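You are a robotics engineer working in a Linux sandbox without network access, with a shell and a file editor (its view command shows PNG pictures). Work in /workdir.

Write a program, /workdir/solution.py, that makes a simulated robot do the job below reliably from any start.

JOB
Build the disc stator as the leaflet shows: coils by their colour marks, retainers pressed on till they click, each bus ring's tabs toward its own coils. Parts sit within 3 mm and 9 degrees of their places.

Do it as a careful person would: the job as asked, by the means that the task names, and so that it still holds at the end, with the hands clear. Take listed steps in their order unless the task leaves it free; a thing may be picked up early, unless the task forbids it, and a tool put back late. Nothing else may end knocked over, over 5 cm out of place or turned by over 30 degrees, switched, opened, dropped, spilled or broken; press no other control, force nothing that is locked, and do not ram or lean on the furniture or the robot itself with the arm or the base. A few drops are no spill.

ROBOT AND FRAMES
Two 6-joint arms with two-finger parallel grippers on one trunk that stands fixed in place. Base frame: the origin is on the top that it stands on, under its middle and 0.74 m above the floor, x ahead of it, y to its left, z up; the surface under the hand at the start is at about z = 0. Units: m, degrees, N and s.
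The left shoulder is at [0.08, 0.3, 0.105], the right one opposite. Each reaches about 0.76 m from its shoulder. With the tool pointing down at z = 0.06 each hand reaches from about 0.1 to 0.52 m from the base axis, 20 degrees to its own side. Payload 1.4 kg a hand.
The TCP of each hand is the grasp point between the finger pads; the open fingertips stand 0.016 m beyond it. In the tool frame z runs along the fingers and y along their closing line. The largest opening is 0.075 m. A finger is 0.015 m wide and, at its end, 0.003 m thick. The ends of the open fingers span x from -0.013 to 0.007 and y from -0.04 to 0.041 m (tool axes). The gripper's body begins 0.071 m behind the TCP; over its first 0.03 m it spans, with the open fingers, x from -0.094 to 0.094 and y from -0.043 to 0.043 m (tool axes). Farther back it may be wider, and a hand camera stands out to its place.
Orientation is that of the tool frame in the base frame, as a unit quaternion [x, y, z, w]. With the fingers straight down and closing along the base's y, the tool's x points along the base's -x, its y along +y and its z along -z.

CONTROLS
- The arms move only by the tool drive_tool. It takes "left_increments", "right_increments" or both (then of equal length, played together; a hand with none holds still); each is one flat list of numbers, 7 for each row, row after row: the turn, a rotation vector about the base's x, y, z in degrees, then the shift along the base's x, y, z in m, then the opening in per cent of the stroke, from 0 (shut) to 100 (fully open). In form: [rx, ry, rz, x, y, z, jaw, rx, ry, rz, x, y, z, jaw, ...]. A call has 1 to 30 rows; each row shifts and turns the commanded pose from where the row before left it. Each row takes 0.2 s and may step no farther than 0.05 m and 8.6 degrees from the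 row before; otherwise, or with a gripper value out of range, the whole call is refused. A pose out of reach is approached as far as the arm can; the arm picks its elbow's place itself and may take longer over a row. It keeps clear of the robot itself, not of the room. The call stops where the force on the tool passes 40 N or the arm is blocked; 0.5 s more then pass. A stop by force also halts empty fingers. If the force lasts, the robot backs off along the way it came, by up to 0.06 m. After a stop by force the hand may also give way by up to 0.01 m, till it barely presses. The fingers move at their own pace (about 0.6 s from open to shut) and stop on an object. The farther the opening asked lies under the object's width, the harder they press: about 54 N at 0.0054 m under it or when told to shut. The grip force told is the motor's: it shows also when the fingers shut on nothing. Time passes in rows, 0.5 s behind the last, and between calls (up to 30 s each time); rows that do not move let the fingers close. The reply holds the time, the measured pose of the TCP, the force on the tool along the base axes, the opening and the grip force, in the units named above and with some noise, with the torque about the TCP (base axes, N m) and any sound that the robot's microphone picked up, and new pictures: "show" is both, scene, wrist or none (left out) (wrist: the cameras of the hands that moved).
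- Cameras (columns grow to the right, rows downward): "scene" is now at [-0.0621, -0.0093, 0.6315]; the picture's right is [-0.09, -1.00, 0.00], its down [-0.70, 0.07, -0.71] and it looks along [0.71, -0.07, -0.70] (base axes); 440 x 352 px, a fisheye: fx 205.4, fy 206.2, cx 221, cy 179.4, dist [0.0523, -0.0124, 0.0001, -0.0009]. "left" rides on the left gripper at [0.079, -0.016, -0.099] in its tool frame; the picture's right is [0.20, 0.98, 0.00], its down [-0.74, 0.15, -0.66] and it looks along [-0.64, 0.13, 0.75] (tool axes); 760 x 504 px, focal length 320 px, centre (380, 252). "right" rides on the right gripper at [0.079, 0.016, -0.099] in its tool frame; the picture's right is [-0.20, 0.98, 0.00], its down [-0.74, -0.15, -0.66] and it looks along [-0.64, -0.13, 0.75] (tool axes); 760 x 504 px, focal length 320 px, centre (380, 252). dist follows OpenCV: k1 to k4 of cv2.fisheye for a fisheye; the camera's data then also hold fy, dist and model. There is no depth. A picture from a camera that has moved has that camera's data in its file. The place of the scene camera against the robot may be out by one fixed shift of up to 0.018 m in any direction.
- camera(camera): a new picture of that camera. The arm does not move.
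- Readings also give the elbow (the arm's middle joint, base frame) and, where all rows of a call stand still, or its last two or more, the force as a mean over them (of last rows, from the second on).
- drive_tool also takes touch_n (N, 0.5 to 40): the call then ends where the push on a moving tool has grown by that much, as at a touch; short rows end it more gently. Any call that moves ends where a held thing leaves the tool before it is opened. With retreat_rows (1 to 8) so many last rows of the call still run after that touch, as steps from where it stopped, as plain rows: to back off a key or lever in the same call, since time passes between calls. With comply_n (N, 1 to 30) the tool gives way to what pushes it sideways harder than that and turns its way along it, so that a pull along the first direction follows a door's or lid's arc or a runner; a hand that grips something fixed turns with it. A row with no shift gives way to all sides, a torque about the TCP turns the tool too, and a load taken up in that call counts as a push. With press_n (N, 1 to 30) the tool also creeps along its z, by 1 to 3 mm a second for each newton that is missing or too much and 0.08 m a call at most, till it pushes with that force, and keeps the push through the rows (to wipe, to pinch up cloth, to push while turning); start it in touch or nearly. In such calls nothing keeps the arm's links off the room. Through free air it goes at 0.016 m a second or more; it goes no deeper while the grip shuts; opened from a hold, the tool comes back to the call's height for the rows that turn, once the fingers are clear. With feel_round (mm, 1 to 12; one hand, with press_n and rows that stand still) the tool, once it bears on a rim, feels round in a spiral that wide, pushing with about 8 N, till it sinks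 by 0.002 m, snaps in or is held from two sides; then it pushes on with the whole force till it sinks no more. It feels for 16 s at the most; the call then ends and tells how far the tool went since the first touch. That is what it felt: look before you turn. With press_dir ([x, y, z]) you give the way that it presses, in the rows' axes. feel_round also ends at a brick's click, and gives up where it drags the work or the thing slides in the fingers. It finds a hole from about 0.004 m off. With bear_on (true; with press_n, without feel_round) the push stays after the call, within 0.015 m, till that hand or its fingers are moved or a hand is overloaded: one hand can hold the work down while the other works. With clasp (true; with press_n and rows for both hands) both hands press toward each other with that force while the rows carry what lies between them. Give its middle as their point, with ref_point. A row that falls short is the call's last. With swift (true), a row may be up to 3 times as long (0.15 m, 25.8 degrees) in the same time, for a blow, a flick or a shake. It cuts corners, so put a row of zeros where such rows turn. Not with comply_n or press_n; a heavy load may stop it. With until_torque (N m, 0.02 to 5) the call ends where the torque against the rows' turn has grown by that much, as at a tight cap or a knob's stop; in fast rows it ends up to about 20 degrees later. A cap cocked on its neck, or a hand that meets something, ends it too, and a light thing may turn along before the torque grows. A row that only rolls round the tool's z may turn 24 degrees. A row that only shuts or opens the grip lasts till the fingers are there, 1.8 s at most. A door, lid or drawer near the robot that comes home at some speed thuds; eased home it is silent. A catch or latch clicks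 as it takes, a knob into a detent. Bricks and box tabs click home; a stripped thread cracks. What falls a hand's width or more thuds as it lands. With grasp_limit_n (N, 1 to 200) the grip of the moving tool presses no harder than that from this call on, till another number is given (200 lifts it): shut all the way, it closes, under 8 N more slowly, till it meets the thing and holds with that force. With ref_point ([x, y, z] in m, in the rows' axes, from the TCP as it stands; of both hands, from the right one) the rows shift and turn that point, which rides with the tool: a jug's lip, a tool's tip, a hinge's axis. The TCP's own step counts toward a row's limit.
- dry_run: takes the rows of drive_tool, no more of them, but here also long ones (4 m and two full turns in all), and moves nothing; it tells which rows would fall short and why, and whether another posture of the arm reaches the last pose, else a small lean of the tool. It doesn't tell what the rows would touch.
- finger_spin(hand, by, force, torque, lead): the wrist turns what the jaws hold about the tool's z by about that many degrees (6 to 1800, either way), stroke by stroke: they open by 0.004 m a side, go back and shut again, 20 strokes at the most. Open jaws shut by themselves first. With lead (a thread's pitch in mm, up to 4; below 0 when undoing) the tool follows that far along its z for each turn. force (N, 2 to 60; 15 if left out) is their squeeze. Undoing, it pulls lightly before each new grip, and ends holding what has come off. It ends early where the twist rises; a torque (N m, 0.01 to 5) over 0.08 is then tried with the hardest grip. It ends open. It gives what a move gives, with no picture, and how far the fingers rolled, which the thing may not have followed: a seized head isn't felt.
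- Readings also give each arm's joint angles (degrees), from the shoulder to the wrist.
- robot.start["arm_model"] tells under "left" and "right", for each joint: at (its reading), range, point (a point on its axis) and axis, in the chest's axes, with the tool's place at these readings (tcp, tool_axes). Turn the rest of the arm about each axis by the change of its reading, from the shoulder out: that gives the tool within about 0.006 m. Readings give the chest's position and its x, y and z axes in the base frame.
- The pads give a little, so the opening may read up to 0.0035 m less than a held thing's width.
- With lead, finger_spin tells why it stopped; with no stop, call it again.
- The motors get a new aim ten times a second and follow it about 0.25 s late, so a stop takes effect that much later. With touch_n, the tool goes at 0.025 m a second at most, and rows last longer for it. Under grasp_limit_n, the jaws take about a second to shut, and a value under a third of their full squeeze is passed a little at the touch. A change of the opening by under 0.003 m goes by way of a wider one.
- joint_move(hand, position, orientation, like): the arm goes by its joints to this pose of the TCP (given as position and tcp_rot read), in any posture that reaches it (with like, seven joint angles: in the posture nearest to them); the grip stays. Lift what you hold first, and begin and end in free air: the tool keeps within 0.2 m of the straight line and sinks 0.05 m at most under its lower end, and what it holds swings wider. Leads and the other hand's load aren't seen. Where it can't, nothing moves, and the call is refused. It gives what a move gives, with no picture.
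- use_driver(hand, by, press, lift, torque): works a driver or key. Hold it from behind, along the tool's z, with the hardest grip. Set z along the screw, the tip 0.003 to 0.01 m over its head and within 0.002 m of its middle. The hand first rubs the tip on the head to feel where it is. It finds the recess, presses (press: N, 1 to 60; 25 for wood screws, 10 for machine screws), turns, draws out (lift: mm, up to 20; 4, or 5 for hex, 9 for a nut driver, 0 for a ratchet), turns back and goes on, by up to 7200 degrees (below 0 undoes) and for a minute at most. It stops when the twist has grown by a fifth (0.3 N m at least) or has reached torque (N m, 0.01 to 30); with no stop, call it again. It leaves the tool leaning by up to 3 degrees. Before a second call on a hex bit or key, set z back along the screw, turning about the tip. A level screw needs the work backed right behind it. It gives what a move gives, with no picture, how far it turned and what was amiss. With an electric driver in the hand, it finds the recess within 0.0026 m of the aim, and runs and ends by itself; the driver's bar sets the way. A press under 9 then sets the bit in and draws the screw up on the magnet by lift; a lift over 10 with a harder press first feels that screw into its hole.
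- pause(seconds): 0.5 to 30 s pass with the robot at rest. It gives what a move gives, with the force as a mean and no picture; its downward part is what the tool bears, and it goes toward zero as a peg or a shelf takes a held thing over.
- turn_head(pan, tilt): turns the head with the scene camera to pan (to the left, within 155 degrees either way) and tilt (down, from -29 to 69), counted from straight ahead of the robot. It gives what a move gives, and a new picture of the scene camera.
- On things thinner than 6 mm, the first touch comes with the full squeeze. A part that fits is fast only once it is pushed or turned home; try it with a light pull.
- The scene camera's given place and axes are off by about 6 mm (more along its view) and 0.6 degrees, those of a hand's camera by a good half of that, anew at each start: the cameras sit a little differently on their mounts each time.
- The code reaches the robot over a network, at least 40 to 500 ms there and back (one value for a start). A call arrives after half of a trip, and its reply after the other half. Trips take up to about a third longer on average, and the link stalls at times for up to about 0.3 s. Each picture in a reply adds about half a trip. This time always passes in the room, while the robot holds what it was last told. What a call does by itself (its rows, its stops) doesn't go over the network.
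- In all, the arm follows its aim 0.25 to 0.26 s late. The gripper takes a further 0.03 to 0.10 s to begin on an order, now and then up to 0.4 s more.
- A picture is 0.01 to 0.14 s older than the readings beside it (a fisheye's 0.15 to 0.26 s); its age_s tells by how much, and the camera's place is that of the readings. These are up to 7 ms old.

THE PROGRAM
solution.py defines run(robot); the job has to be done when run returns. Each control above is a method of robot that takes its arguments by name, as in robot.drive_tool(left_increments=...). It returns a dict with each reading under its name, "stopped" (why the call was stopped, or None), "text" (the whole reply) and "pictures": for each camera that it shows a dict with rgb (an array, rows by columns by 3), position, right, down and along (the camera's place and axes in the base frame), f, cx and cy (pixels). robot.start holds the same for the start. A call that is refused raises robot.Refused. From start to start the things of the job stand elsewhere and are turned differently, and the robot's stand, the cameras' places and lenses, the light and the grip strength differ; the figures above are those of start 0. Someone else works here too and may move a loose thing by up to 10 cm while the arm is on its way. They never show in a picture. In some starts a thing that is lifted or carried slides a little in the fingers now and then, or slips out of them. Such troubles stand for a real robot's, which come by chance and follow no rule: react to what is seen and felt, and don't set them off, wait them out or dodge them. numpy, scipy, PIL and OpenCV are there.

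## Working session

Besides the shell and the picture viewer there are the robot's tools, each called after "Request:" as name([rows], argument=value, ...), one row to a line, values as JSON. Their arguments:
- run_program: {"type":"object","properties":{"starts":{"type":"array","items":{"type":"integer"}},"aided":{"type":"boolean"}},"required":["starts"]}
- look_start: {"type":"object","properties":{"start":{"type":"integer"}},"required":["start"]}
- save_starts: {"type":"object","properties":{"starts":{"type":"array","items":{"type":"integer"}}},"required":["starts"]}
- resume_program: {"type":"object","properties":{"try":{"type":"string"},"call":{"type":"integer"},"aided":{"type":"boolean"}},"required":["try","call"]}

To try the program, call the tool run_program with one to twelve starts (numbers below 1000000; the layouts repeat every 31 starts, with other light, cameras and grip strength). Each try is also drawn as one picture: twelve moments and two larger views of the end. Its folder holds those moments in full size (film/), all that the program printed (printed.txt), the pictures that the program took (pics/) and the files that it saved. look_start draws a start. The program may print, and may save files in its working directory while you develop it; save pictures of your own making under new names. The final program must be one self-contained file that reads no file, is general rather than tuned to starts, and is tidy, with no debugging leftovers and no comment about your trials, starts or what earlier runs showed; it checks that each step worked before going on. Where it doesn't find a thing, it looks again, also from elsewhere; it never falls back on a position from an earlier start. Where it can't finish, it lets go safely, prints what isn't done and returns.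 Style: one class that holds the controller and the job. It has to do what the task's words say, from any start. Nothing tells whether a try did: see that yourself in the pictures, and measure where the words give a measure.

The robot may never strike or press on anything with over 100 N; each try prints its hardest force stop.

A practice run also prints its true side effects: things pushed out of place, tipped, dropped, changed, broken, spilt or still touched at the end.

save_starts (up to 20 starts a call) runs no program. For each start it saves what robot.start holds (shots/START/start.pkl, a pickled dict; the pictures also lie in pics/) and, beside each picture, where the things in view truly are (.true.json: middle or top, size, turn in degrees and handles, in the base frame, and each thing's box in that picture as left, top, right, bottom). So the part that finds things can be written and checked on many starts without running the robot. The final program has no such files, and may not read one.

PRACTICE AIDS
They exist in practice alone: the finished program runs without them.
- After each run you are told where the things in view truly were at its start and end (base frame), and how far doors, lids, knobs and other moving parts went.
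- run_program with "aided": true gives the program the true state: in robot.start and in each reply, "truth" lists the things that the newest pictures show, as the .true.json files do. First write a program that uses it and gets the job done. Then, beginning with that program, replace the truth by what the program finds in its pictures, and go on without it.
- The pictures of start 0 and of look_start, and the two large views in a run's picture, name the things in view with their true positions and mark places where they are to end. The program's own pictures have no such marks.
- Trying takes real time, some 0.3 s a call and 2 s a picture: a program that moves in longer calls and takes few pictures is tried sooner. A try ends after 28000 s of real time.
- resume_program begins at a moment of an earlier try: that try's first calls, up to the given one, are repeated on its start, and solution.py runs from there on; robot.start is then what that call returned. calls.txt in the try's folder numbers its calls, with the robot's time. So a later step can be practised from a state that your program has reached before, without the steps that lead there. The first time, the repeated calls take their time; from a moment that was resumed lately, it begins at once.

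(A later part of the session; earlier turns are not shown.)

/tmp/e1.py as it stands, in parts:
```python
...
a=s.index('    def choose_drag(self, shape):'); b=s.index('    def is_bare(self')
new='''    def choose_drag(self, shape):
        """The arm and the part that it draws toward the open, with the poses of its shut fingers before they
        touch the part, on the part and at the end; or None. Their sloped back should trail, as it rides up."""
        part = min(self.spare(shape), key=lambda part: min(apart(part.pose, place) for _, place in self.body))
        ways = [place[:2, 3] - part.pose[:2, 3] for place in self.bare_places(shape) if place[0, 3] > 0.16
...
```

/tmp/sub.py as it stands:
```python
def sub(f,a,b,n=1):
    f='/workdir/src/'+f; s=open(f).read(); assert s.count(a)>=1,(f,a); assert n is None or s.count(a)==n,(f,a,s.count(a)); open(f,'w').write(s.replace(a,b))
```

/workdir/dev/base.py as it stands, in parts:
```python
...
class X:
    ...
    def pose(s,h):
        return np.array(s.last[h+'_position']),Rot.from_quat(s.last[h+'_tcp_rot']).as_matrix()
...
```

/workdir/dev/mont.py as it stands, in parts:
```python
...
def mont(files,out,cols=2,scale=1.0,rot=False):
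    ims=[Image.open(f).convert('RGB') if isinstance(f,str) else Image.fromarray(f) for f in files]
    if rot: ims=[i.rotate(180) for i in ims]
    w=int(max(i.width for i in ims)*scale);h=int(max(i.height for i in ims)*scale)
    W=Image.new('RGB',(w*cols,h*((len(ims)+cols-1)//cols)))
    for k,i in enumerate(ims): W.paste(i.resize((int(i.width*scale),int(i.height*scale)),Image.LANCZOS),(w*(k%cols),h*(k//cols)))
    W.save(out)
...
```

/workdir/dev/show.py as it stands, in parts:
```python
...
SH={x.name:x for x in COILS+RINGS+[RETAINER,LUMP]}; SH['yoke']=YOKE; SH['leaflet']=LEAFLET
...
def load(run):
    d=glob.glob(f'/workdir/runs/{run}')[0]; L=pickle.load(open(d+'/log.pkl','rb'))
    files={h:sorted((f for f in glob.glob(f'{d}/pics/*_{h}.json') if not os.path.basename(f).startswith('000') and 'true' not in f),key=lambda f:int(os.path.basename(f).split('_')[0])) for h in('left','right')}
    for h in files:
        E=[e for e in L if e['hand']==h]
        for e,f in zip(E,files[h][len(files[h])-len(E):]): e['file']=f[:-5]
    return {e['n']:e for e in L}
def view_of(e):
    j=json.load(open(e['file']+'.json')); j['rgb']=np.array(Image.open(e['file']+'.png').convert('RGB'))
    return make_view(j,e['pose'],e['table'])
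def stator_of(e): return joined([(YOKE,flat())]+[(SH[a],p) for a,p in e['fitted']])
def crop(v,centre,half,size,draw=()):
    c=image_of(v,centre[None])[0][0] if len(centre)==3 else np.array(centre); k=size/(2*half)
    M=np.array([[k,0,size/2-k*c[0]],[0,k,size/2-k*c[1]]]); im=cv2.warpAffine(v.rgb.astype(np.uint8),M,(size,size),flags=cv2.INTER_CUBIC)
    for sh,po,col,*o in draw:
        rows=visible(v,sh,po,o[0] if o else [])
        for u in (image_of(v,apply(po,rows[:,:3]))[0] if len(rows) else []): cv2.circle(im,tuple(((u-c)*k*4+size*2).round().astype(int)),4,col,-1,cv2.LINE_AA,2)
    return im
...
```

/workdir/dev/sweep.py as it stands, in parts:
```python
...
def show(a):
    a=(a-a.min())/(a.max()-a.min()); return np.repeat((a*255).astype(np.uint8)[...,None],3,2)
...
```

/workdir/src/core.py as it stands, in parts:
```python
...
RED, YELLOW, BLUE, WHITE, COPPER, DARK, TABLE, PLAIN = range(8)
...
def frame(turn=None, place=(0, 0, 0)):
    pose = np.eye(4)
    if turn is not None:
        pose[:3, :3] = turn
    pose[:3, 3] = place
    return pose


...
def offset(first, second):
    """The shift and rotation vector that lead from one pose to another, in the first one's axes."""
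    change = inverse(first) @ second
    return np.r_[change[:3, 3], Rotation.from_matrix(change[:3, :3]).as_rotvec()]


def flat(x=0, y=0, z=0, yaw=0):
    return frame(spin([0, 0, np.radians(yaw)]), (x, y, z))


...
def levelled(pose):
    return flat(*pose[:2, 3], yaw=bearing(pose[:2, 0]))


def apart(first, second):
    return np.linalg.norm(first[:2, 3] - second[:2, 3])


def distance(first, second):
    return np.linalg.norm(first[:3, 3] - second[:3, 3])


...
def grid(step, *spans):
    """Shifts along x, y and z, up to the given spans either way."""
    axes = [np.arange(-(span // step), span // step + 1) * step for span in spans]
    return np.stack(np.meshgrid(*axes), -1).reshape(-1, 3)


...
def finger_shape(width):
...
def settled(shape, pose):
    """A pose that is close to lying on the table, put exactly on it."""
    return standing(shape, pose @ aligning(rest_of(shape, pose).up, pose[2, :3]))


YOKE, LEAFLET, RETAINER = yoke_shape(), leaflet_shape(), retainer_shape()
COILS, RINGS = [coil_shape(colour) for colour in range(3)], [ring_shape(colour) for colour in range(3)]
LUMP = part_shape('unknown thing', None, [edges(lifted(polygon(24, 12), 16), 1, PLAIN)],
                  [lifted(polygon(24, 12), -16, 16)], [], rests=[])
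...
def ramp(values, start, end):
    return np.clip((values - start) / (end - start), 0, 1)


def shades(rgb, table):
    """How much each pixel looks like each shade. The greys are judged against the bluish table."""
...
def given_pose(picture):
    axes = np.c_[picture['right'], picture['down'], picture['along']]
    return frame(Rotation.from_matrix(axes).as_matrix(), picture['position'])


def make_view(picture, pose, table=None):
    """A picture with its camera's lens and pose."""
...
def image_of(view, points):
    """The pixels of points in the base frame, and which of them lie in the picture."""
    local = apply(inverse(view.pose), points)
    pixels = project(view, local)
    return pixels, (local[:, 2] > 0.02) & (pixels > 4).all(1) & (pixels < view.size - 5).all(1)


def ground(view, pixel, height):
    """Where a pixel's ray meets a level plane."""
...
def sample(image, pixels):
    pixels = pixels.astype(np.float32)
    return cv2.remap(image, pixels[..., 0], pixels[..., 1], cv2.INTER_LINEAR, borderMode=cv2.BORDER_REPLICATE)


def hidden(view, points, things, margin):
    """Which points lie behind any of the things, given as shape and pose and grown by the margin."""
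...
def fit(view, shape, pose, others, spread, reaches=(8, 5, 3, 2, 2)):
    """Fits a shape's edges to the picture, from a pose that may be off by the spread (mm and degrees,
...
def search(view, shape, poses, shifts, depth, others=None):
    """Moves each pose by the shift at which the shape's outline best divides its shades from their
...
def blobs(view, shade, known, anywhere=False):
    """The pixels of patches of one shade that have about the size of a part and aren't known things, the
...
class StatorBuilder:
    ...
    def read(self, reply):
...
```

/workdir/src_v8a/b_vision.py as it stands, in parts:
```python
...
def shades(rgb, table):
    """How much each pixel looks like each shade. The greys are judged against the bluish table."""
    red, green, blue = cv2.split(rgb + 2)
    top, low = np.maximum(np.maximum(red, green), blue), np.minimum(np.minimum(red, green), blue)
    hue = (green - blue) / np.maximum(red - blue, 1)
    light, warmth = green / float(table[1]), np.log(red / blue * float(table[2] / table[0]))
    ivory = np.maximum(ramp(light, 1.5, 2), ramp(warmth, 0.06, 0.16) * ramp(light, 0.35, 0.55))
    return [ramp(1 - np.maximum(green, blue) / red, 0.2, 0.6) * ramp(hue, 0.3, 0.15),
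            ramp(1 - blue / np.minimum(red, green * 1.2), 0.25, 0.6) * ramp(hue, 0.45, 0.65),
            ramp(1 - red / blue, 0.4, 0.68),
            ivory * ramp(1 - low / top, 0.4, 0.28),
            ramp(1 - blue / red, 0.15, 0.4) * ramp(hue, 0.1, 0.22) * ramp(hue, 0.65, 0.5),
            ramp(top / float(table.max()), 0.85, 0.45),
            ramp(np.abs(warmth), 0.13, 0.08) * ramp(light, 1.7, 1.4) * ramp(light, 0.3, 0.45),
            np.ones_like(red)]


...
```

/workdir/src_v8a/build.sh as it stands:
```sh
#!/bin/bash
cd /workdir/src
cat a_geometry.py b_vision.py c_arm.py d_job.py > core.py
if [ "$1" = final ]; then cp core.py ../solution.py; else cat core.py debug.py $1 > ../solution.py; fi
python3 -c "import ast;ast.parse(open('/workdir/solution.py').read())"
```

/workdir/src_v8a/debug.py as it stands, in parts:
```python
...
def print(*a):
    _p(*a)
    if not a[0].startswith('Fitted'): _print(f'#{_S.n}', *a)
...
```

```bash
cd /workdir; sed -n '405,414p;540,548p;638,646p' runs/040_start7/dbg.txt | cut -c1-250
```

```text
#491 DRY left hand would fall short: row 22, 23 (row 22: the arm would meet the robot's body; short by 0.013 m and 0.0 degrees; another posture of the arm reaches the last pose)
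#492 DRY right hand would fall short: row 19 (row 19: the arm would meet the robot's body; short by 0.007 m and 0.0 degrees; another posture of the arm reaches the last pose)
#493 DRY would fall short: row 20, 21, 22, 23, 24 (row 20: the arm would meet the robot's body; short by 0.049 m and 0.0 degrees; another posture of the arm reaches the last pose)
#494 DRAG blue coil ('[109.4 200.6  15.  -66.1   0.3]', 'left', '[113.5 193.8  19.9 121.1 150. ]', 'pitch -30', 'lead 0', array([165.12, 108.1 ])) cpu 6.2
    #496 notice cpu 1.2 -blue coil[109.4 200.6  15.  -66.1   0.3] +unknown thing[110.5 208.5  16.    0.    0. ]
Planning afresh for a blue coil: it is no longer as it lay.
#496 look [109.4 200.6  11.6 -66.1   0. ] 0 blue coil
survey
  #498 look [123.7 365.   12.    0.    0. ] 0 None
  #498 look [117.8 200.4  12.    0.    0. ] 0 None
#609 DRY would fall short: row 20, 21, 22, 23, 24 (row 20: the arm would meet the robot's body; short by 0.045 m and 0.0 degrees; another posture of the arm reaches the last pose)
#610 DRY hort: row 19, 20, 21, 22, 23, 24, 25, 26 (row 19: the arm would meet the robot's body; short by 0.048 m and 0.0 degrees; another posture of the arm reaches the last pose)
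#611 DRY left hand would fall short: row 24 (row 24: the arm would meet the robot's body; short by 0.004 m and 0.0 degrees; another posture of the arm reaches the last pose)
#612 DRY would fall short: row 21, 22, 23, 24, 25 (row 21: the arm would meet the robot's body; short by 0.048 m and 0.0 degrees; another posture of the arm reaches the last pose)
#613 DRAG blue coil ('[105.5 202.3  12.7 -65.4   1.5]', 'right', '[107.1 194.4  19.9 150.9 150. ]', 'pitch -21', 'lead 0', array([171.63, 122.17])) cpu 5.0
    #615 notice cpu 0.9 -blue coil[105.5 202.3  12.7 -65.4   1.5]
Planning afresh for a blue coil: it is no longer as it lay.
#615 look [105.5 202.3  11.6 -65.4   0. ] 0 blue coil
survey
#686 DRY and would fall short: row 20, 21, 22, 23 (row 20: the arm would meet the robot's body; short by 0.035 m and 0.0 degrees; another posture of the arm reaches the last pose)
#687 DRY would fall short: row 18, 20, 21, 22, 23 (row 18: the arm would meet the robot's body; short by 0.012 m and 0.0 degrees; another posture of the arm reaches the last pose)
#688 DRY and would fall short: row 21, 22, 23, 24 (row 21: the arm would meet the robot's body; short by 0.039 m and 0.0 degrees; another posture of the arm reaches the last pose)
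#689 DRAG blue coil ('[107.9 203.8  14.3 -65.3   0.4]', 'left', '[116.7 187.2  19.9 100.1 150. ]', 'pitch -30', 'lead 11', array([178.76, 113.37])) cpu 6.2
    #691 notice cpu 1.1 -blue coil[107.9 203.8  14.3 -65.3   0.4] +unknown thing[110.3 211.9  16.    0.    0. ]
Planning afresh for a blue coil: it is no longer as it lay.
#691 look [107.9 203.8  11.6 -65.3   0. ] 0 blue coil
survey
  #693 look [116.4 204.2  12.    0.    0. ] 0 None
```

```bash
cd /workdir; cat > dev/t_blue.py <<'EOF'
import sys; A=sys.argv[1:]; sys.argv=['x']
exec(open('/workdir/dev/show.py').read().split("if __name__")[0])
L=load('040_start7'); out=[]
for n in (357,419,496,615,691,746):
    e=L[n]; v=view_of(e); F=[(finger_shape(e['width']),e['tool'])]
    p=[p for a,p in e['loose'] if a=='blue coil'][0]
    print(n,'table',v.table,[(a,round(s,2),c) for a,_,q,s,c in e['log'] if a=='blue coil'][:8])
    px=image_of(v,p[None,:3,3])[0][0]
    x,y=px.round().astype(int)
    patch=v.rgb[y-45:y+45,x-55:x+55]; b=patch[...,2]/(patch[...,0]+1)
    m=b>np.percentile(b,75)
    print('  blue rgb',np.median(patch[m],axis=0),'shade',np.percentile(v.shades[BLUE][y-45:y+45,x-55:x+55][m],[10,50,90]))
    im=crop(v,px,70,400,[(COILS[2],settled(COILS[2],p),(0,255,0),F)]); out.append(im)
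    v2=Record(**vars(v)); v2.rgb=np.dstack([v.shades[BLUE]*255]*3); out.append(crop(v2,px,70,400))
mont(out,'/workdir/view/a.png',4)
EOF
python3 dev/t_blue.py
```

```text
357 table [78.13 83.81 89.24] [('blue coil', 0.34, 30), ('blue coil', 0.37, 32), ('blue coil', 0.28, 32), ('blue coil', 0.27, 32), ('blue coil', 0.35, 41), ('blue coil', 0.41, 46), ('blue coil', 0.25, 19), ('blue coil', 0.15, 18)]
  blue rgb [ 80. 105. 177.] shade [0.18 0.42 1.  ]
419 table [78.13 83.81 89.24] [('blue coil', 0.48, 51), ('blue coil', 0.49, 52), ('blue coil', 0.3, 35), ('blue coil', 0.33, 37), ('blue coil', 0.32, 38), ('blue coil', 0.35, 39), ('blue coil', 0.3, 35), ('blue coil', 0.52, 46)]
  blue rgb [ 86. 112. 185.] shade [0.41 0.5  1.  ]
496 table [81.47 84.   90.25] [('blue coil', 0.35, 30), ('blue coil', 0.26, 22), ('blue coil', 0.24, 21), ('blue coil', 0.19, 22), ('blue coil', 0.2, 24), ('blue coil', 0.18, 22), ('blue coil', 0.2, 23), ('blue coil', 0.18, 22)]
  blue rgb [ 80. 101. 165.] shade [0.26 0.39 1.  ]
615 table [78.13 83.81 89.24] [('blue coil', 0.17, 15), ('blue coil', 0.14, 15), ('blue coil', 0.36, 39), ('blue coil', 0.33, 39), ('blue coil', 0.35, 39), ('blue coil', 0.23, 26), ('blue coil', 0.33, 39), ('blue coil', 0.37, 41)]
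  blue rgb [ 93. 123. 198.] shade [0.36 0.48 1.  ]
691 table [81.47 84.   90.25] [('blue coil', 0.16, 17), ('blue coil', 0.18, 19), ('blue coil', 0.29, 34), ('blue coil', 0.28, 33), ('blue coil', 0.25, 29), ('blue coil', 0.19, 23), ('blue coil', 0.19, 22), ('blue coil', 0.22, 26)]
  blue rgb [ 91. 114. 185.] shade [0.29 0.38 1.  ]
746 table [78.13 83.81 89.24] [('blue coil', 0.73, 84), ('blue coil', 0.74, 85), ('blue coil', 0.77, 84), ('blue coil', 0.73, 84), ('blue coil', 0.76, 84), ('blue coil', 0.75, 84), ('blue coil', 0.73, 84), ('blue coil', 0.73, 72)]
  blue rgb [ 61.  91. 162.] shade [0.69 0.82 1.  ]
```

View /workdir/view/a.png

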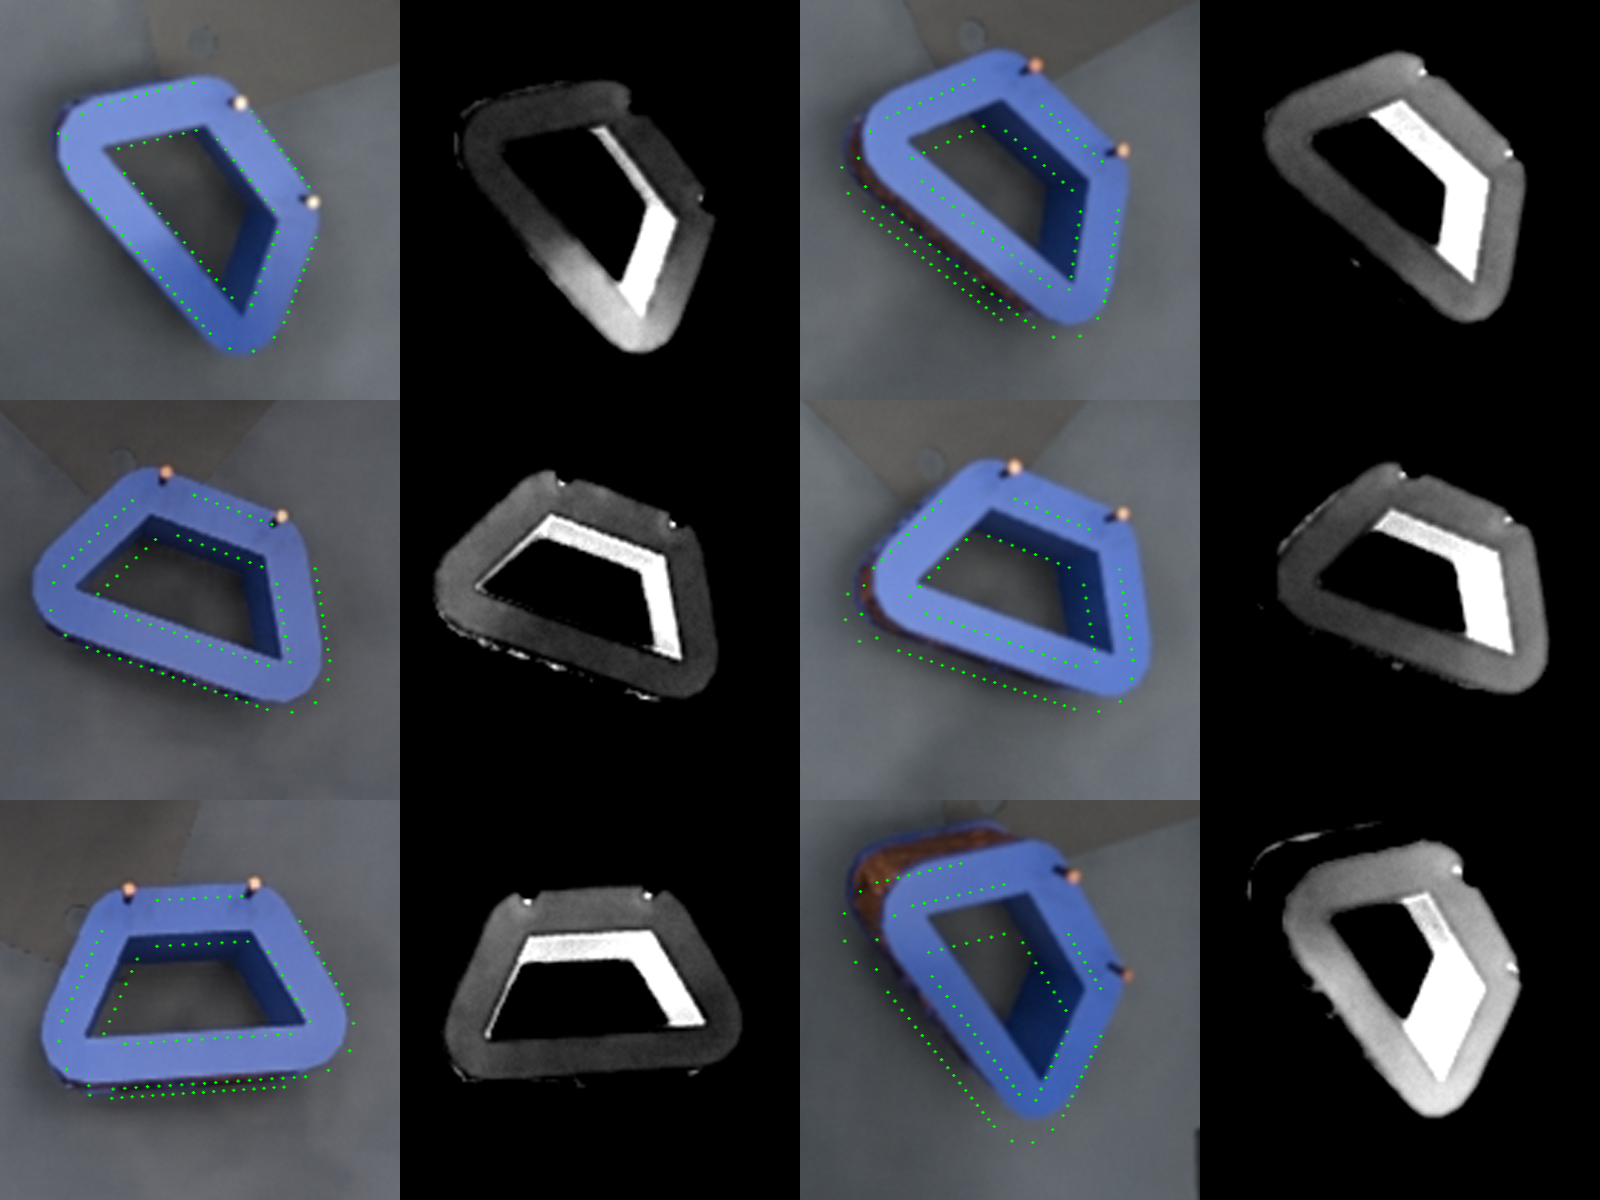

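```bash
cd /workdir; cat > dev/t_blue2.py <<'EOF'
import sys; A=sys.argv[1:]; sys.argv=['x']
exec(open('/workdir/dev/show.py').read().split("if __name__")[0])
from multiprocessing import Pool
def job(d):
    try: L=load(d)
    except Exception as e: return []
    out=[]
    for h in ('left','right'):
        E=[e for e in L.values() if e['hand']==h and 'file' in e][::12]
        if not E: continue
        t=E[0]['table']; Q=[]
        for e in E:
            v=view_of(e)
            pts=grid(0.01,0.2,0.45,0)+(0.3,0,0)
            pts=pts[[apart(frame(place=p),e['yoke'])>0.12 and all(apart(frame(place=p),q)>0.07 for a,q in e['loose']) for p in pts]]
            pts=pts[~hidden(v,pts,[(finger_shape(e['width']),e['tool']),(LEAFLET,e['leaflet'] if e['leaflet'] is not None else flat(.55,.1)),(YOKE,e['yoke'])],0.01)]
            px,sh=image_of(v,pts)
            if sh.sum()<20 or not e['loose']: continue
            c=sample(v.rgb,px[None,sh])[0]+2
            Q.append(np.log(c[:,2]/c[:,0]*t[0]/t[2]))
        if Q: out.append(f"{d} {h} table {t.round(0)} 1-r/b {1-t[0]/t[2]:.2f} cool pct {np.percentile(np.concatenate(Q),[50,90,98,99.5]).round(2)}")
    return out
ds=[os.path.basename(d) for d in sorted(glob.glob('/workdir/runs/03[1-4]_start*'))]
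with Pool(4) as p:
    for o in p.imap(job,ds):
        for l in o: print(l)
EOF
time python3 dev/t_blue2.py; nproc
```

```text
031_start102 left table [ 90.  96. 107.] 1-r/b 0.16 cool pct [0.   0.02 0.04 1.09]
031_start102 right table [ 86.  92. 101.] 1-r/b 0.15 cool pct [-0.01  0.01  0.02  0.03]
031_start106 left table [ 91.  95. 101.] 1-r/b 0.10 cool pct [0.01 0.03 0.04 0.04]
031_start108 left table [102. 104. 112.] 1-r/b 0.09 cool pct [0.01 0.03 0.04 0.05]
031_start108 right table [77. 82. 91.] 1-r/b 0.16 cool pct [-0.01  0.01  0.02  0.02]
031_start110 left table [108. 114. 120.] 1-r/b 0.10 cool pct [0.   0.02 0.03 0.04]
031_start110 right table [112. 117. 124.] 1-r/b 0.10 cool pct [0.   0.02 0.02 0.03]
032_start112 left table [102. 108. 122.] 1-r/b 0.17 cool pct [0.   0.02 0.03 1.04]
032_start112 right table [ 90.  99. 110.] 1-r/b 0.18 cool pct [-0.01  0.01  0.02  0.02]
032_start113 left table [ 93.  96. 104.] 1-r/b 0.10 cool pct [0.02 0.04 0.05 0.05]
032_start113 right table [75. 83. 95.] 1-r/b 0.21 cool pct [-0.01  0.01  0.02  0.02]
032_start114 left table [116. 121. 131.] 1-r/b 0.12 cool pct [-0.    0.02  0.03  0.03]
032_start114 right table [ 97. 104. 113.] 1-r/b 0.14 cool pct [-0.01  0.01  0.02  0.03]
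032_start115 left table [ 93. 105. 118.] 1-r/b 0.21 cool pct [0.   0.02 0.03 0.04]
032_start115 right table [78. 87. 97.] 1-r/b 0.20 cool pct [-0.02  0.    0.01  0.02]
032_start116 left table [ 87.  98. 111.] 1-r/b 0.22 cool pct [-0.    0.01  0.02  0.03]
032_start116 right table [70. 76. 87.] 1-r/b 0.20 cool pct [-0.02 -0.01 -0.    0.  ]
032_start117 left table [ 84.  91. 105.] 1-r/b 0.20 cool pct [0.   0.02 0.03 0.04]
032_start117 right table [ 77.  86. 100.] 1-r/b 0.23 cool pct [-0.02 -0.    0.01  0.01]
032_start118 left table [ 85.  92. 101.] 1-r/b 0.16 cool pct [0.   0.02 0.03 0.03]
032_start118 right table [ 94. 102. 112.] 1-r/b 0.16 cool pct [-0.01  0.01  0.02  0.03]
032_start119 left table [111. 121. 134.] 1-r/b 0.17 cool pct [-0.    0.02  0.03  0.99]
032_start119 right table [ 92. 101. 113.] 1-r/b 0.19 cool pct [-0.    0.01  0.02  0.02]
032_start120 left table [105. 110. 115.] 1-r/b 0.08 cool pct [0.   0.02 0.03 0.04]
032_start120 right table [ 92.  97. 103.] 1-r/b 0.11 cool pct [-0.01  0.01  0.02  0.03]
032_start121 left table [ 98. 111. 125.] 1-r/b 0.21 cool pct [0.   0.02 0.03 1.03]
032_start121 right table [ 80.  91. 105.] 1-r/b 0.24 cool pct [-0.01  0.    0.01  0.02]
032_start122 left table [ 97. 107. 119.] 1-r/b 0.18 cool pct [-0.01  0.01  0.02  0.02]
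032_start122 right table [76. 82. 91.] 1-r/b 0.16 cool pct [0.   0.02 0.03 0.04]
032_start123 left table [121. 128. 141.] 1-r/b 0.14 cool pct [0.   0.02 0.03 0.04]
032_start123 right table [ 97. 101. 112.] 1-r/b 0.13 cool pct [-0.01  0.01  0.02  0.02]
033_start124 left table [ 87.  93. 107.] 1-r/b 0.19 cool pct [-0.01  0.01  0.02  0.02]
033_start124 right table [67. 71. 80.] 1-r/b 0.16 cool pct [-0.01  0.02  0.03  0.04]
033_start125 left table [ 91.  96. 111.] 1-r/b 0.18 cool pct [0.   0.02 0.03 0.03]
033_start125 right table [70. 78. 90.] 1-r/b 0.23 cool pct [-0.01  0.01  0.02  0.03]
033_start126 left table [ 86.  93. 106.] 1-r/b 0.19 cool pct [-0.    0.01  0.02  0.03]
033_start126 right table [78. 82. 92.] 1-r/b 0.15 cool pct [-0.02  0.01  0.02  0.03]
033_start127 left table [84. 87. 96.] 1-r/b 0.13 cool pct [0.   0.02 0.03 0.03]
033_start127 right table [76. 81. 90.] 1-r/b 0.16 cool pct [-0.01  0.01  0.01  0.02]
033_start128 left table [67. 74. 87.] 1-r/b 0.23 cool pct [-0.    0.02  0.03  0.03]
033_start128 right table [71. 79. 91.] 1-r/b 0.22 cool pct [-0.02 -0.01  0.    0.01]
033_start129 left table [105. 111. 125.] 1-r/b 0.16 cool pct [-0.    0.01  0.03  0.04]
033_start129 right table [ 85.  89. 101.] 1-r/b 0.16 cool pct [-0.01  0.01  0.02  0.02]
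033_start130 left table [104. 109. 123.] 1-r/b 0.15 cool pct [-0.    0.01  0.02  0.03]
033_start130 right table [ 81.  87. 100.] 1-r/b 0.19 cool pct [-0.01  0.01  0.01  0.02]
033_start131 left table [106. 115. 125.] 1-r/b 0.15 cool pct [0.01 0.02 0.04 0.05]
033_start131 right table [63. 69. 77.] 1-r/b 0.18 cool pct [-0.01  0.01  0.02  0.03]
033_start132 left table [ 98. 109. 123.] 1-r/b 0.21 cool pct [-0.    0.02  0.03  0.03]
033_start132 right table [ 93. 103. 112.] 1-r/b 0.18 cool pct [0.   0.02 0.03 0.03]
033_start133 left table [116. 128. 153.] 1-r/b 0.24 cool pct [0.   0.02 0.03 0.03]
033_start133 right table [ 82.  91. 106.] 1-r/b 0.22 cool pct [-0.    0.01  0.02  0.03]
033_start134 left table [95. 93. 96.] 1-r/b 0.00 cool pct [0.   0.02 0.03 0.04]
033_start134 right table [73. 83. 91.] 1-r/b 0.20 cool pct [-0.02  0.    0.02  0.02]
033_start135 left table [ 92.  96. 105.] 1-r/b 0.12 cool pct [-0.    0.01  0.03  0.04]
033_start135 right table [ 89.  96. 107.] 1-r/b 0.17 cool pct [-0.01  0.02  0.03  0.03]
2
real	0m28.183s
user	0m54.164s
sys	0m0.771s
```

```bash
cd /workdir; cat > dev/t_blue3.py <<'EOF'
import sys; A=sys.argv[1:]; sys.argv=['x']
exec(open('/workdir/dev/show.py').read().split("if __name__")[0])
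from multiprocessing import Pool
R=[(0.35,0.8),(0.3,0.7),(0.2,0.7),(0.2,0.6),(0.15,0.5)]
def job(d):
    try: L=load(d)
    except Exception as e: return []
    out=[]
    for n,e in L.items():
        if 'file' not in e: continue
        best={}
        for a,p,q,s,c in e['log']:
            if a.startswith('blue') and s>0.45 and c>25:
                k=(a,)+tuple((q[:2,3]/0.03).round())
                if k not in best or s>best[k][2]: best[k]=(p,q,s)
        if not best: continue
        v=view_of(e); F=[(finger_shape(e['width']),e['tool'])]
        if e['yoke'] is not None: F.append((stator_of(e),e['yoke']))
        cool=np.log((v.rgb[...,2]+2)/(v.rgb[...,0]+2)*float(v.table[0]/v.table[2])); old=v.shades[BLUE]
        for k,(p,q,s) in best.items():
            held=bool(e['held']) and e['held'][0]==k[0] and distance(e['tool'],q)<0.04
            if apart(q,e['yoke'])<0.09 and not held and q[2,3]<0.035 and k[0]=='blue coil' and any(a==k[0] and distance(e['yoke']@pp,q)<0.01 for a,pp in e['fitted']): continue
            row=[]
            for sh in [old]+[ramp(cool,*r) for r in R]:
                v.shades[BLUE]=sh
                f=fit(v,SH[k[0]],p,F,(5,5,4,2,2,5) if not held else (1,1,1,1,1,2))
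                row.append((f.share,f.count,f.pose))
            out.append((d,n,k[0],held,[r[0] for r in row],[offset(row[0][2],r[2]) for r in row]))
    return out
ds=[os.path.basename(d) for d in sorted(glob.glob('/workdir/runs/03[2-3]_start*'))+sorted(glob.glob('/workdir/runs/040_start*'))]
with Pool(2) as p: O=sum(p.imap(job,ds),[])
pickle.dump(O,open('/tmp/blue3.pkl','wb'))
for name in ('blue coil','blue bus ring'):
    for held in (False,True):
        S=np.array([o[4] for o in O if o[2]==name and o[3]==held]); D=np.array([o[5] for o in O if o[2]==name and o[3]==held])
        print(name,held,len(S)); print('  mean',S.mean(0).round(3),'p5',np.percentile(S,5,axis=0).round(2),'n<.62',(S<.62).sum(0),'worse by .08',(S<S[:,:1]-.08).sum(0),'better',(S>S[:,:1]+.08).sum(0))
        print('  shift p50,p95 mm',np.percentile(np.linalg.norm(D[...,:3],axis=2)*1e3,[50,95],axis=0).round(2).tolist())
EOF
time python3 dev/t_blue3.py
```

```text
blue coil False 818
  mean [0.85 0.85 0.86 0.87 0.87 0.88] p5 [0.5  0.51 0.53 0.52 0.52 0.54] n<.62 [75 70 70 68 65 64] worse by .08 [ 0  9  5  2  3 11] better [  0  18  39  76  91 138]
  shift p50,p95 mm [[0.0, 0.03, 0.05, 0.07, 0.09, 0.12], [0.0, 0.73, 1.09, 1.52, 1.87, 2.29]]
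blue coil True 389
  mean [0.89 0.89 0.89 0.9  0.9  0.9 ] p5 [0.76 0.77 0.77 0.77 0.77 0.76] n<.62 [14 12 12 14 14 15] worse by .08 [0 0 0 0 0 2] better [ 0  4  9 14 16 19]
  shift p50,p95 mm [[0.0, 0.01, 0.01, 0.02, 0.02, 0.03], [0.0, 0.06, 0.1, 0.14, 0.17, 0.21]]
blue bus ring False 599
  mean [0.94 0.95 0.95 0.95 0.95 0.95] p5 [0.83 0.83 0.86 0.86 0.86 0.86] n<.62 [8 6 6 4 4 4] worse by .08 [0 2 1 0 0 0] better [ 0  6  9 12 14 15]
  shift p50,p95 mm [[0.0, 0.0, 0.0, 0.01, 0.01, 0.01], [0.0, 0.07, 0.09, 0.11, 0.11, 0.12]]
blue bus ring True 203
  mean [0.83 0.83 0.84 0.85 0.85 0.85] p5 [0.37 0.37 0.39 0.39 0.39 0.41] n<.62 [15 15 15 14 15 15] worse by .08 [0 0 0 0 1 2] better [ 0  0  6 11 11 14]
  shift p50,p95 mm [[0.0, 0.01, 0.02, 0.02, 0.03, 0.04], [0.0, 0.07, 0.13, 0.18, 0.21, 0.21]]
real	1m48.930s
user	3m21.863s
sys	0m1.975s
```

```bash
cd /workdir; cat > dev/t_blue4.py <<'EOF'
import sys; A=sys.argv[1:]; sys.argv=['x']
exec(open('/workdir/dev/show.py').read().split("if __name__")[0])
from multiprocessing import Pool
def job(d):
    try: L=load(d)
    except Exception as e: return [],[]
    out=[]; bl=[]
    for n,e in list(L.items())[::5]:
        if 'file' not in e or e['yoke'] is None: continue
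        v=view_of(e); F=[(finger_shape(e['width']),e['tool'])]+([(SH[e['held'][0]],e['tool']@e['held'][1])] if e['held'] else [])
        cool=np.log((v.rgb[...,2]+2)/(v.rgb[...,0]+2)*float(v.table[0]/v.table[2])); old=v.shades[BLUE]; new=ramp(cool,0.2,0.6)
        ys=[l for l in e['log'] if l[0]=='yoke' and l[3]>0.6]; st=stator_of(e)
        yoke=ys[-1][2] if ys else e['yoke']
        if e['leaflet'] is not None and e['loose']:
            known=F+[(SH[a],p) for a,p in e.get('after',[])+e['loose'] if SH[a] is not LUMP]+[(st,yoke),(LEAFLET,e['leaflet'])]
            c=[]
            for sh in (old,new):
                v.shades[BLUE]=sh
                c.append([p for p in (ground(v,px,0.012) for px in blobs(v,BLUE,known)) if np.linalg.norm(p[:2]-v.pose[:2,3])<0.35 and np.linalg.norm(p[:2]-yoke[:2,3])>0.102])
            bl.append((d,n,len(c[0]),len(c[1]),c[1]))
        if not ys: continue
        row=[]
        for sh in (old,new):
            v.shades[BLUE]=sh
            f=fit(v,st,levelled(yoke)@flat(0.002,0.001),F,(4,4,3,.8,.8,1.5),(8,5,3,3))
            g=fit(v,Record(edges=YOKE.edges,bodies=st.bodies),f.pose,F,(1,1,1,.4,.4,.4),(3,2,2))
            row.append((f.share,g.share,g.pose))
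        out.append((row[0][0],row[1][0],row[0][1],row[1][1],np.linalg.norm(offset(row[0][2],row[1][2])[:3])*1e3))
    return out,bl
ds=[os.path.basename(d) for d in sorted(glob.glob('/workdir/runs/03[2-3]_start*'))]
with Pool(2) as p: Rr=list(p.imap(job,ds))
O=np.array(sum((r[0] for r in Rr),[])); B=sum((r[1] for r in Rr),[])
print(len(O),O.mean(0).round(3),np.percentile(O,[1,5,50,95,99],axis=0).round(2))
print(len(B),sum(b[2] for b in B),sum(b[3] for b in B))
for b in B:
    if b[3]>b[2]: print(b)
EOF
time python3 dev/t_blue4.py
```

```text
537 [0.85 0.85 0.97 0.97 0.01] [[0.66 0.66 0.78 0.77 0.  ]
 [0.7  0.71 0.9  0.9  0.  ]
 [0.85 0.85 0.99 0.99 0.  ]
 [1.   1.   1.   1.   0.04]
 [1.   1.   1.   1.   0.07]]
796 18 27
('032_start116', 54, 0, 1, [array([0.3 , 0.6 , 0.01])])
('032_start117', 171, 0, 1, [array([0.43, 0.29, 0.01])])
('032_start119', 139, 1, 2, [array([0.36, 0.35, 0.01]), array([0.4 , 0.39, 0.01])])
('032_start120', 55, 0, 1, [array([0.42, 0.19, 0.01])])
('032_start120', 96, 0, 1, [array([0.45, 0.23, 0.01])])
('032_start121', 248, 0, 1, [array([ 0.18, -0.19,  0.01])])
('033_start125', 207, 0, 1, [array([0.41, 0.23, 0.01])])
('033_start129', 171, 0, 1, [array([0.18, 0.39, 0.01])])
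('033_start134', 348, 0, 1, [array([ 0.29, -0.2 ,  0.01])])
real	0m39.181s
user	1m11.948s
sys	0m1.551s
```

```bash
cd /workdir; cat > dev/t_blue5.py <<'EOF'
import sys; A=sys.argv[1:]; sys.argv=['x']
exec(open('/workdir/dev/show.py').read().split("if __name__")[0])
for d in sorted(glob.glob('/workdir/runs/03[2-3]_start*')):
    L=load(os.path.basename(d)); e=[e for e in L.values() if e['loose']][0]
    fs=sorted((f for f in glob.glob(d+'/pics/*_scene.json') if 'true' not in f),key=lambda f:int(os.path.basename(f).split('_')[0]))
    j=json.load(open(fs[2])); j['rgb']=np.array(Image.open(fs[2][:-5]+'.png').convert('RGB'))
    v=make_view(j,given_pose(j)); cool=np.log((v.rgb[...,2]+2)/(v.rgb[...,0]+2)*float(v.table[0]/v.table[2])); old=v.shades[BLUE]; new=ramp(cool,0.2,0.6)
    r=[]
    for sh in (old,new):
        v.shades[BLUE]=sh
        P=[ground(v,px,0.012) for px in blobs(v,BLUE,[(YOKE,e['yoke']),(LEAFLET,e['leaflet'])])]
        P=[p for p in P if np.linalg.norm(p[:2]-e['yoke'][:2,3])>0.098]
        f=search(v,YOKE,[flat(0.33,0.05,yaw=y) for y in range(0,180,10)],grid(0.008,0.22,0.4,0),0.007)[0]
        r.append((len(P),round(f[0],2),round(apart(f[1],e['yoke'])*1e3)))
    print(os.path.basename(d),r)
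EOF
time python3 dev/t_blue5.py
```

```text
032_start112 [(2, np.float64(0.68), 15), (2, np.float64(0.7), 15)]
032_start113 [(2, np.float64(0.66), 15), (2, np.float64(0.75), 15)]
032_start114 [(3, np.float64(0.68), 17), (3, np.float64(0.79), 17)]
032_start115 [(3, np.float64(0.71), 9), (3, np.float64(0.78), 9)]
032_start116 [(2, np.float64(0.73), 13), (2, np.float64(0.81), 13)]
032_start117 [(2, np.float64(0.76), 12), (2, np.float64(0.85), 12)]
032_start118 [(2, np.float64(0.73), 5), (4, np.float64(0.83), 5)]
032_start119 [(3, np.float64(0.68), 17), (3, np.float64(0.77), 12)]
032_start120 [(2, np.float64(0.6), 3), (2, np.float64(0.69), 3)]
032_start121 [(3, np.float64(0.76), 1), (3, np.float64(0.84), 1)]
032_start122 [(2, np.float64(0.77), 16), (2, np.float64(0.8), 16)]
032_start123 [(3, np.float64(0.55), 29), (4, np.float64(0.61), 29)]
033_start124 [(3, np.float64(0.71), 7), (3, np.float64(0.8), 7)]
033_start125 [(3, np.float64(0.73), 4), (3, np.float64(0.82), 4)]
033_start126 [(3, np.float64(0.69), 4), (3, np.float64(0.8), 4)]
033_start127 [(3, np.float64(0.71), 6), (3, np.float64(0.78), 6)]
033_start128 [(2, np.float64(0.73), 3), (2, np.float64(0.8), 3)]
033_start129 [(3, np.float64(0.72), 2), (3, np.float64(0.84), 2)]
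033_start130 [(3, np.float64(0.82), 17), (3, np.float64(0.88), 17)]
033_start131 [(2, np.float64(0.69), 17), (2, np.float64(0.74), 17)]
033_start132 [(3, np.float64(0.68), 9), (3, np.float64(0.78), 9)]
033_start133 [(3, np.float64(0.69), 12), (3, np.float64(0.78), 12)]
033_start134 [(2, np.float64(0.73), 13), (2, np.float64(0.84), 13)]
033_start135 [(2, np.float64(0.78), 13), (2, np.float64(0.89), 13)]
real	0m32.926s
user	0m31.761s
sys	0m1.179s
```

```bash
cd /workdir/src; cat > /tmp/e2.py <<'EOF'
exec(open('/tmp/sub.py').read())
sub('b_vision.py','''            ramp(1 - red / blue, 0.4, 0.68),
''','''            ramp(warmth, -0.2, -0.6),
''')
sub('b_vision.py','"""How much each pixel looks like each shade. The greys are judged against the bluish table."""','"""How much each pixel looks like each shade. Blue and the greys are judged against the bluish table."""')
EOF
python3 /tmp/e2.py; ./build.sh exp_i.py; cd ..; cat > dev/t_red.py <<'EOF'
import sys; A=sys.argv[1:]; sys.argv=['x']
exec(open('/workdir/dev/show.py').read().split("if __name__")[0])
from multiprocessing import Pool
def job(d):
    try: L=load(d)
    except Exception as e: return []
    out=[]
    for n,e in L.items():
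        if 'file' not in e: continue
        best={}
        for a,p,q,s,c in e['log']:
            if a.startswith(('red','yellow')) and s>0.35 and c>25:
                k=(a,)+tuple((q[:2,3]/0.03).round())
                if k not in best or s>best[k][2]: best[k]=(p,q,s)
        best={k:b for k,b in best.items() if b[2]<0.85}
        if not best: continue
        v=view_of(e); F=[(finger_shape(e['width']),e['tool'])]
        if e['yoke'] is not None: F.append((stator_of(e),e['yoke']))
        red,green,blue=cv2.split(v.rgb+2); hue=(green-blue)/np.maximum(red-blue,1); old=list(v.shades)
        for k,(p,q,s) in best.items():
            held=bool(e['held']) and e['held'][0]==k[0] and distance(e['tool'],q)<0.04
            if apart(q,e['yoke'])<0.09 and not held: continue
            row=[]; c=SH[k[0]].shade
            alts=[ramp(1-np.maximum(green,blue)/red,*r)*ramp(hue,.3,.15) for r in ((.15,.5),(.1,.4),(.1,.3))] if c==RED else [ramp(1-blue/np.minimum(red,green*1.2),*r)*ramp(hue,.45,.65) for r in ((.2,.5),(.15,.45),(.12,.35))]
            for sh in [old[c]]+alts:
                v.shades[c]=sh
                f=fit(v,SH[k[0]],p,F,(5,5,4,2,2,5) if not held else (1,1,1,1,1,2))
                row.append((f.share,f.count,f.pose))
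            v.shades[c]=old[c]
            out.append((d,n,k[0],held,[r[0] for r in row],[offset(row[0][2],r[2]) for r in row]))
    return out
ds=[os.path.basename(d) for d in sorted(glob.glob('/workdir/runs/03[2-3]_start*'))+sorted(glob.glob('/workdir/runs/040_start*'))+sorted(glob.glob('/workdir/runs/039_start*'))]
with Pool(2) as p: O=sum(p.imap(job,ds),[])
pickle.dump(O,open('/tmp/red3.pkl','wb'))
for name in ('red coil','red bus ring','yellow coil','yellow bus ring'):
    for held in (False,True):
        S=np.array([o[4] for o in O if o[2]==name and o[3]==held])
        print(name,held,len(S),'  mean',S.mean(0).round(3),'n<.62',(S<.62).sum(0),'worse by .08',(S<S[:,:1]-.08).sum(0),'better',(S>S[:,:1]+.08).sum(0))
for o in O:
    if max(o[4])>o[4][0]+.15: print(o[:4],np.round(o[4],2))
EOF
time python3 dev/t_red.py; python3 dev/t_blue.py
```

```text
red coil False 142   mean [0.62 0.62 0.61 0.62] n<.62 [73 68 69 68] worse by .08 [0 3 5 7] better [0 6 7 9]
red coil True 33   mean [0.79 0.79 0.78 0.78] n<.62 [4 4 4 3] worse by .08 [0 0 0 0] better [0 1 1 1]
red bus ring False 9   mean [0.68 0.67 0.68 0.67] n<.62 [3 3 3 3] worse by .08 [0 0 0 0] better [0 0 0 0]
red bus ring True 68   mean [0.74 0.74 0.74 0.73] n<.62 [20 19 19 20] worse by .08 [0 0 0 0] better [0 0 0 0]
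yellow coil False 108   mean [0.61 0.61 0.61 0.61] n<.62 [60 60 60 60] worse by .08 [0 0 2 3] better [0 1 1 2]
yellow coil True 35   mean [0.83 0.82 0.81 0.81] n<.62 [0 0 1 1] worse by .08 [0 1 0 1] better [0 0 0 0]
yellow bus ring False 11   mean [0.51 0.57 0.57 0.57] n<.62 [8 6 6 6] worse by .08 [0 0 0 0] better [0 2 2 2]
yellow bus ring True 48   mean [0.82 0.82 0.82 0.81] n<.62 [8 8 8 8] worse by .08 [0 0 0 0] better [0 0 0 0]
('032_start121', 454, 'yellow bus ring', False) [0.59 0.83 0.85 0.84]
('032_start121', 454, 'yellow bus ring', False) [0.53 0.84 0.84 0.84]
('039_start7', 215, 'red coil', False) [0.58 0.79 0.87 0.86]
('039_start7', 215, 'red coil', False) [0.58 0.63 0.74 0.74]
('039_start7', 217, 'red coil', False) [0.54 0.64 0.65 0.84]
('039_start7', 217, 'red coil', False) [0.27 0.34 0.34 0.42]
('039_start7', 449, 'red coil', False) [0.6  0.88 0.89 0.89]
('039_start7', 449, 'red coil', False) [0.43 0.51 0.59 0.87]
('039_start7', 451, 'red coil', False) [0.69 0.7  0.72 0.89]
('039_start7', 454, 'red coil', np.True_) [0.39 0.5  0.56 0.64]
357 table [78.13 83.81 89.24] [('blue coil', 0.34, 30), ('blue coil', 0.37, 32), ('blue coil', 0.28, 32), ('blue coil', 0.27, 32), ('blue coil', 0.35, 41), ('blue coil', 0.41, 46), ('blue coil', 0.25, 19), ('blue coil', 0.15, 18)]
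  blue rgb [ 80. 105. 177.] shade [0.66 0.98 1.  ]
419 table [78.13 83.81 89.24] [('blue coil', 0.48, 51), ('blue coil', 0.49, 52), ('blue coil', 0.3, 35), ('blue coil', 0.33, 37), ('blue coil', 0.32, 38), ('blue coil', 0.35, 39), ('blue coil', 0.3, 35), ('blue coil', 0.52, 46)]
  blue rgb [ 86. 112. 185.] shade [0.97 1.   1.  ]
496 table [81.47 84.   90.25] [('blue coil', 0.35, 30), ('blue coil', 0.26, 22), ('blue coil', 0.24, 21), ('blue coil', 0.19, 22), ('blue coil', 0.2, 24), ('blue coil', 0.18, 22), ('blue coil', 0.2, 23), ('blue coil', 0.18, 22)]
  blue rgb [ 80. 101. 165.] shade [0.85 1.   1.  ]
615 table [78.13 83.81 89.24] [('blue coil', 0.17, 15), ('blue coil', 0.14, 15), ('blue coil', 0.36, 39), ('blue coil', 0.33, 39), ('blue coil', 0.35, 39), ('blue coil', 0.23, 26), ('blue coil', 0.33, 39), ('blue coil', 0.37, 41)]
  blue rgb [ 93. 123. 198.] shade [0.9 1.  1. ]
691 table [81.47 84.   90.25] [('blue coil', 0.16, 17), ('blue coil', 0.18, 19), ('blue coil', 0.29, 34), ('blue coil', 0.28, 33), ('blue coil', 0.25, 29), ('blue coil', 0.19, 23), ('blue coil', 0.19, 22), ('blue coil', 0.22, 26)]
  blue rgb [ 91. 114. 185.] shade [0.88 1.   1.  ]
746 table [78.13 83.81 89.24] [('blue coil', 0.73, 84), ('blue coil', 0.74, 85), ('blue coil', 0.77, 84), ('blue coil', 0.73, 84), ('blue coil', 0.76, 84), ('blue coil', 0.75, 84), ('blue coil', 0.73, 84), ('blue coil', 0.73, 72)]
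  blue rgb [ 61.  91. 162.] shade [1. 1. 1.]
real	0m17.792s
user	0m33.009s
sys	0m0.494s
```

```bash
cd /workdir; sed -e 's/best={k:b for k,b in best.items() if b\[2\]<0.85}/best={k:b for k,b in best.items() if b[2]>=0.7}/' -e 's/for n,e in L.items():/for n,e in list(L.items())[::2]:/' -e "s/^for o in O:/for o in O:\n    if min(o[4][1:3])<o[4][0]-.08: print('worse',o[:4],np.round(o[4],2))/" dev/t_red.py > dev/t_red2.py; time python3 dev/t_red2.py
```

```text
red coil False 371   mean [0.93 0.92 0.91 0.91] n<.62 [3 4 5 5] worse by .08 [ 0 13 29 35] better [0 0 0 0]
red coil True 247   mean [0.92 0.92 0.91 0.9 ] n<.62 [1 1 1 1] worse by .08 [0 1 3 6] better [0 0 0 0]
red bus ring False 239   mean [0.97 0.96 0.96 0.96] n<.62 [0 1 1 0] worse by .08 [0 1 1 0] better [0 0 0 0]
red bus ring True 118   mean [0.9  0.9  0.9  0.89] n<.62 [1 1 1 1] worse by .08 [0 0 1 1] better [0 0 0 0]
yellow coil False 410   mean [0.94 0.94 0.94 0.94] n<.62 [1 1 2 2] worse by .08 [0 0 2 4] better [0 1 1 1]
yellow coil True 247   mean [0.93 0.93 0.92 0.92] n<.62 [1 1 1 1] worse by .08 [0 0 1 1] better [0 0 0 0]
yellow bus ring False 214   mean [0.96 0.96 0.96 0.96] n<.62 [0 0 0 0] worse by .08 [0 0 0 0] better [0 0 0 0]
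yellow bus ring True 148   mean [0.92 0.92 0.92 0.92] n<.62 [2 2 2 2] worse by .08 [0 0 0 0] better [0 0 0 0]
worse ('032_start113', 51, 'red coil', False) [0.95 0.78 0.76 0.72]
worse ('032_start115', 102, 'red coil', False) [0.95 0.91 0.84 0.82]
worse ('032_start115', 107, 'red coil', False) [0.9  0.85 0.82 0.82]
worse ('032_start115', 112, 'red coil', np.True_) [0.92 0.82 0.82 0.79]
worse ('032_start116', 79, 'red coil', False) [0.99 0.94 0.91 0.89]
worse ('032_start116', 467, 'red bus ring', False) [0.99 0.32 0.12 0.99]
worse ('032_start118', 92, 'red coil', False) [0.99 0.96 0.91 0.89]
worse ('032_start118', 98, 'red coil', np.True_) [0.95 0.9  0.86 0.84]
worse ('032_start119', 77, 'red coil', False) [0.99 0.96 0.91 0.94]
worse ('032_start123', 458, 'red bus ring', np.True_) [0.91 0.83 0.82 0.82]
worse ('033_start124', 51, 'red coil', False) [0.88 0.76 0.73 0.74]
worse ('033_start126', 134, 'red coil', False) [0.98 0.9  0.88 0.88]
worse ('033_start128', 71, 'red coil', False) [0.94 0.87 0.84 0.85]
worse ('033_start129', 57, 'red coil', False) [0.99 0.91 0.87 0.83]
worse ('033_start129', 77, 'red coil', False) [0.93 0.87 0.83 0.82]
worse ('033_start130', 51, 'red coil', False) [0.98 0.84 0.81 0.81]
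worse ('033_start132', 57, 'red coil', False) [0.93 0.88 0.82 0.82]
worse ('033_start132', 100, 'red coil', False) [0.93 0.88 0.83 0.84]
worse ('033_start133', 57, 'red coil', False) [0.96 0.94 0.88 0.88]
worse ('040_start10', 256, 'red coil', False) [0.98 0.9  0.9  0.9 ]
worse ('040_start10', 292, 'yellow coil', np.True_) [0.93 0.87 0.81 0.78]
worse ('040_start12', 163, 'red coil', False) [0.98 0.94 0.85 0.85]
worse ('040_start2', 51, 'red coil', False) [0.97 0.89 0.87 0.86]
worse ('040_start2', 105, 'red coil', False) [0.9  0.9  0.78 0.78]
worse ('040_start3', 179, 'red coil', False) [0.88 0.86 0.78 0.78]
worse ('040_start7', 150, 'red coil', False) [0.92 0.84 0.85 0.85]
worse ('040_start9', 51, 'yellow coil', False) [0.86 0.79 0.78 0.78]
worse ('040_start9', 198, 'red coil', False) [0.9  0.91 0.25 0.23]
worse ('039_start0', 181, 'red coil', False) [0.96 0.87 0.9  0.77]
worse ('039_start0', 181, 'red coil', False) [0.91 0.88 0.82 0.8 ]
worse ('039_start2', 51, 'red coil', False) [0.94 0.88 0.84 0.84]
worse ('039_start2', 85, 'red coil', False) [0.99 0.89 0.89 0.89]
worse ('039_start2', 100, 'red coil', False) [0.99 0.95 0.9  0.9 ]
worse ('039_start2', 336, 'red coil', False) [0.97 0.56 0.56 0.56]
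worse ('039_start4', 320, 'yellow coil', False) [0.95 0.96 0.2  0.22]
worse ('039_start6', 51, 'red coil', False) [0.93 0.83 0.83 0.83]
worse ('039_start6', 241, 'red coil', False) [0.93 0.86 0.8  0.8 ]
worse ('039_start8', 51, 'red coil', False) [0.48 0.37 0.36 0.36]
worse ('039_start8', 170, 'red coil', False) [1.   0.86 0.98 1.  ]
worse ('039_start8', 213, 'red coil', np.True_) [0.95 0.88 0.86 0.84]
real	1m16.743s
user	2m25.109s
sys	0m1.829s
```

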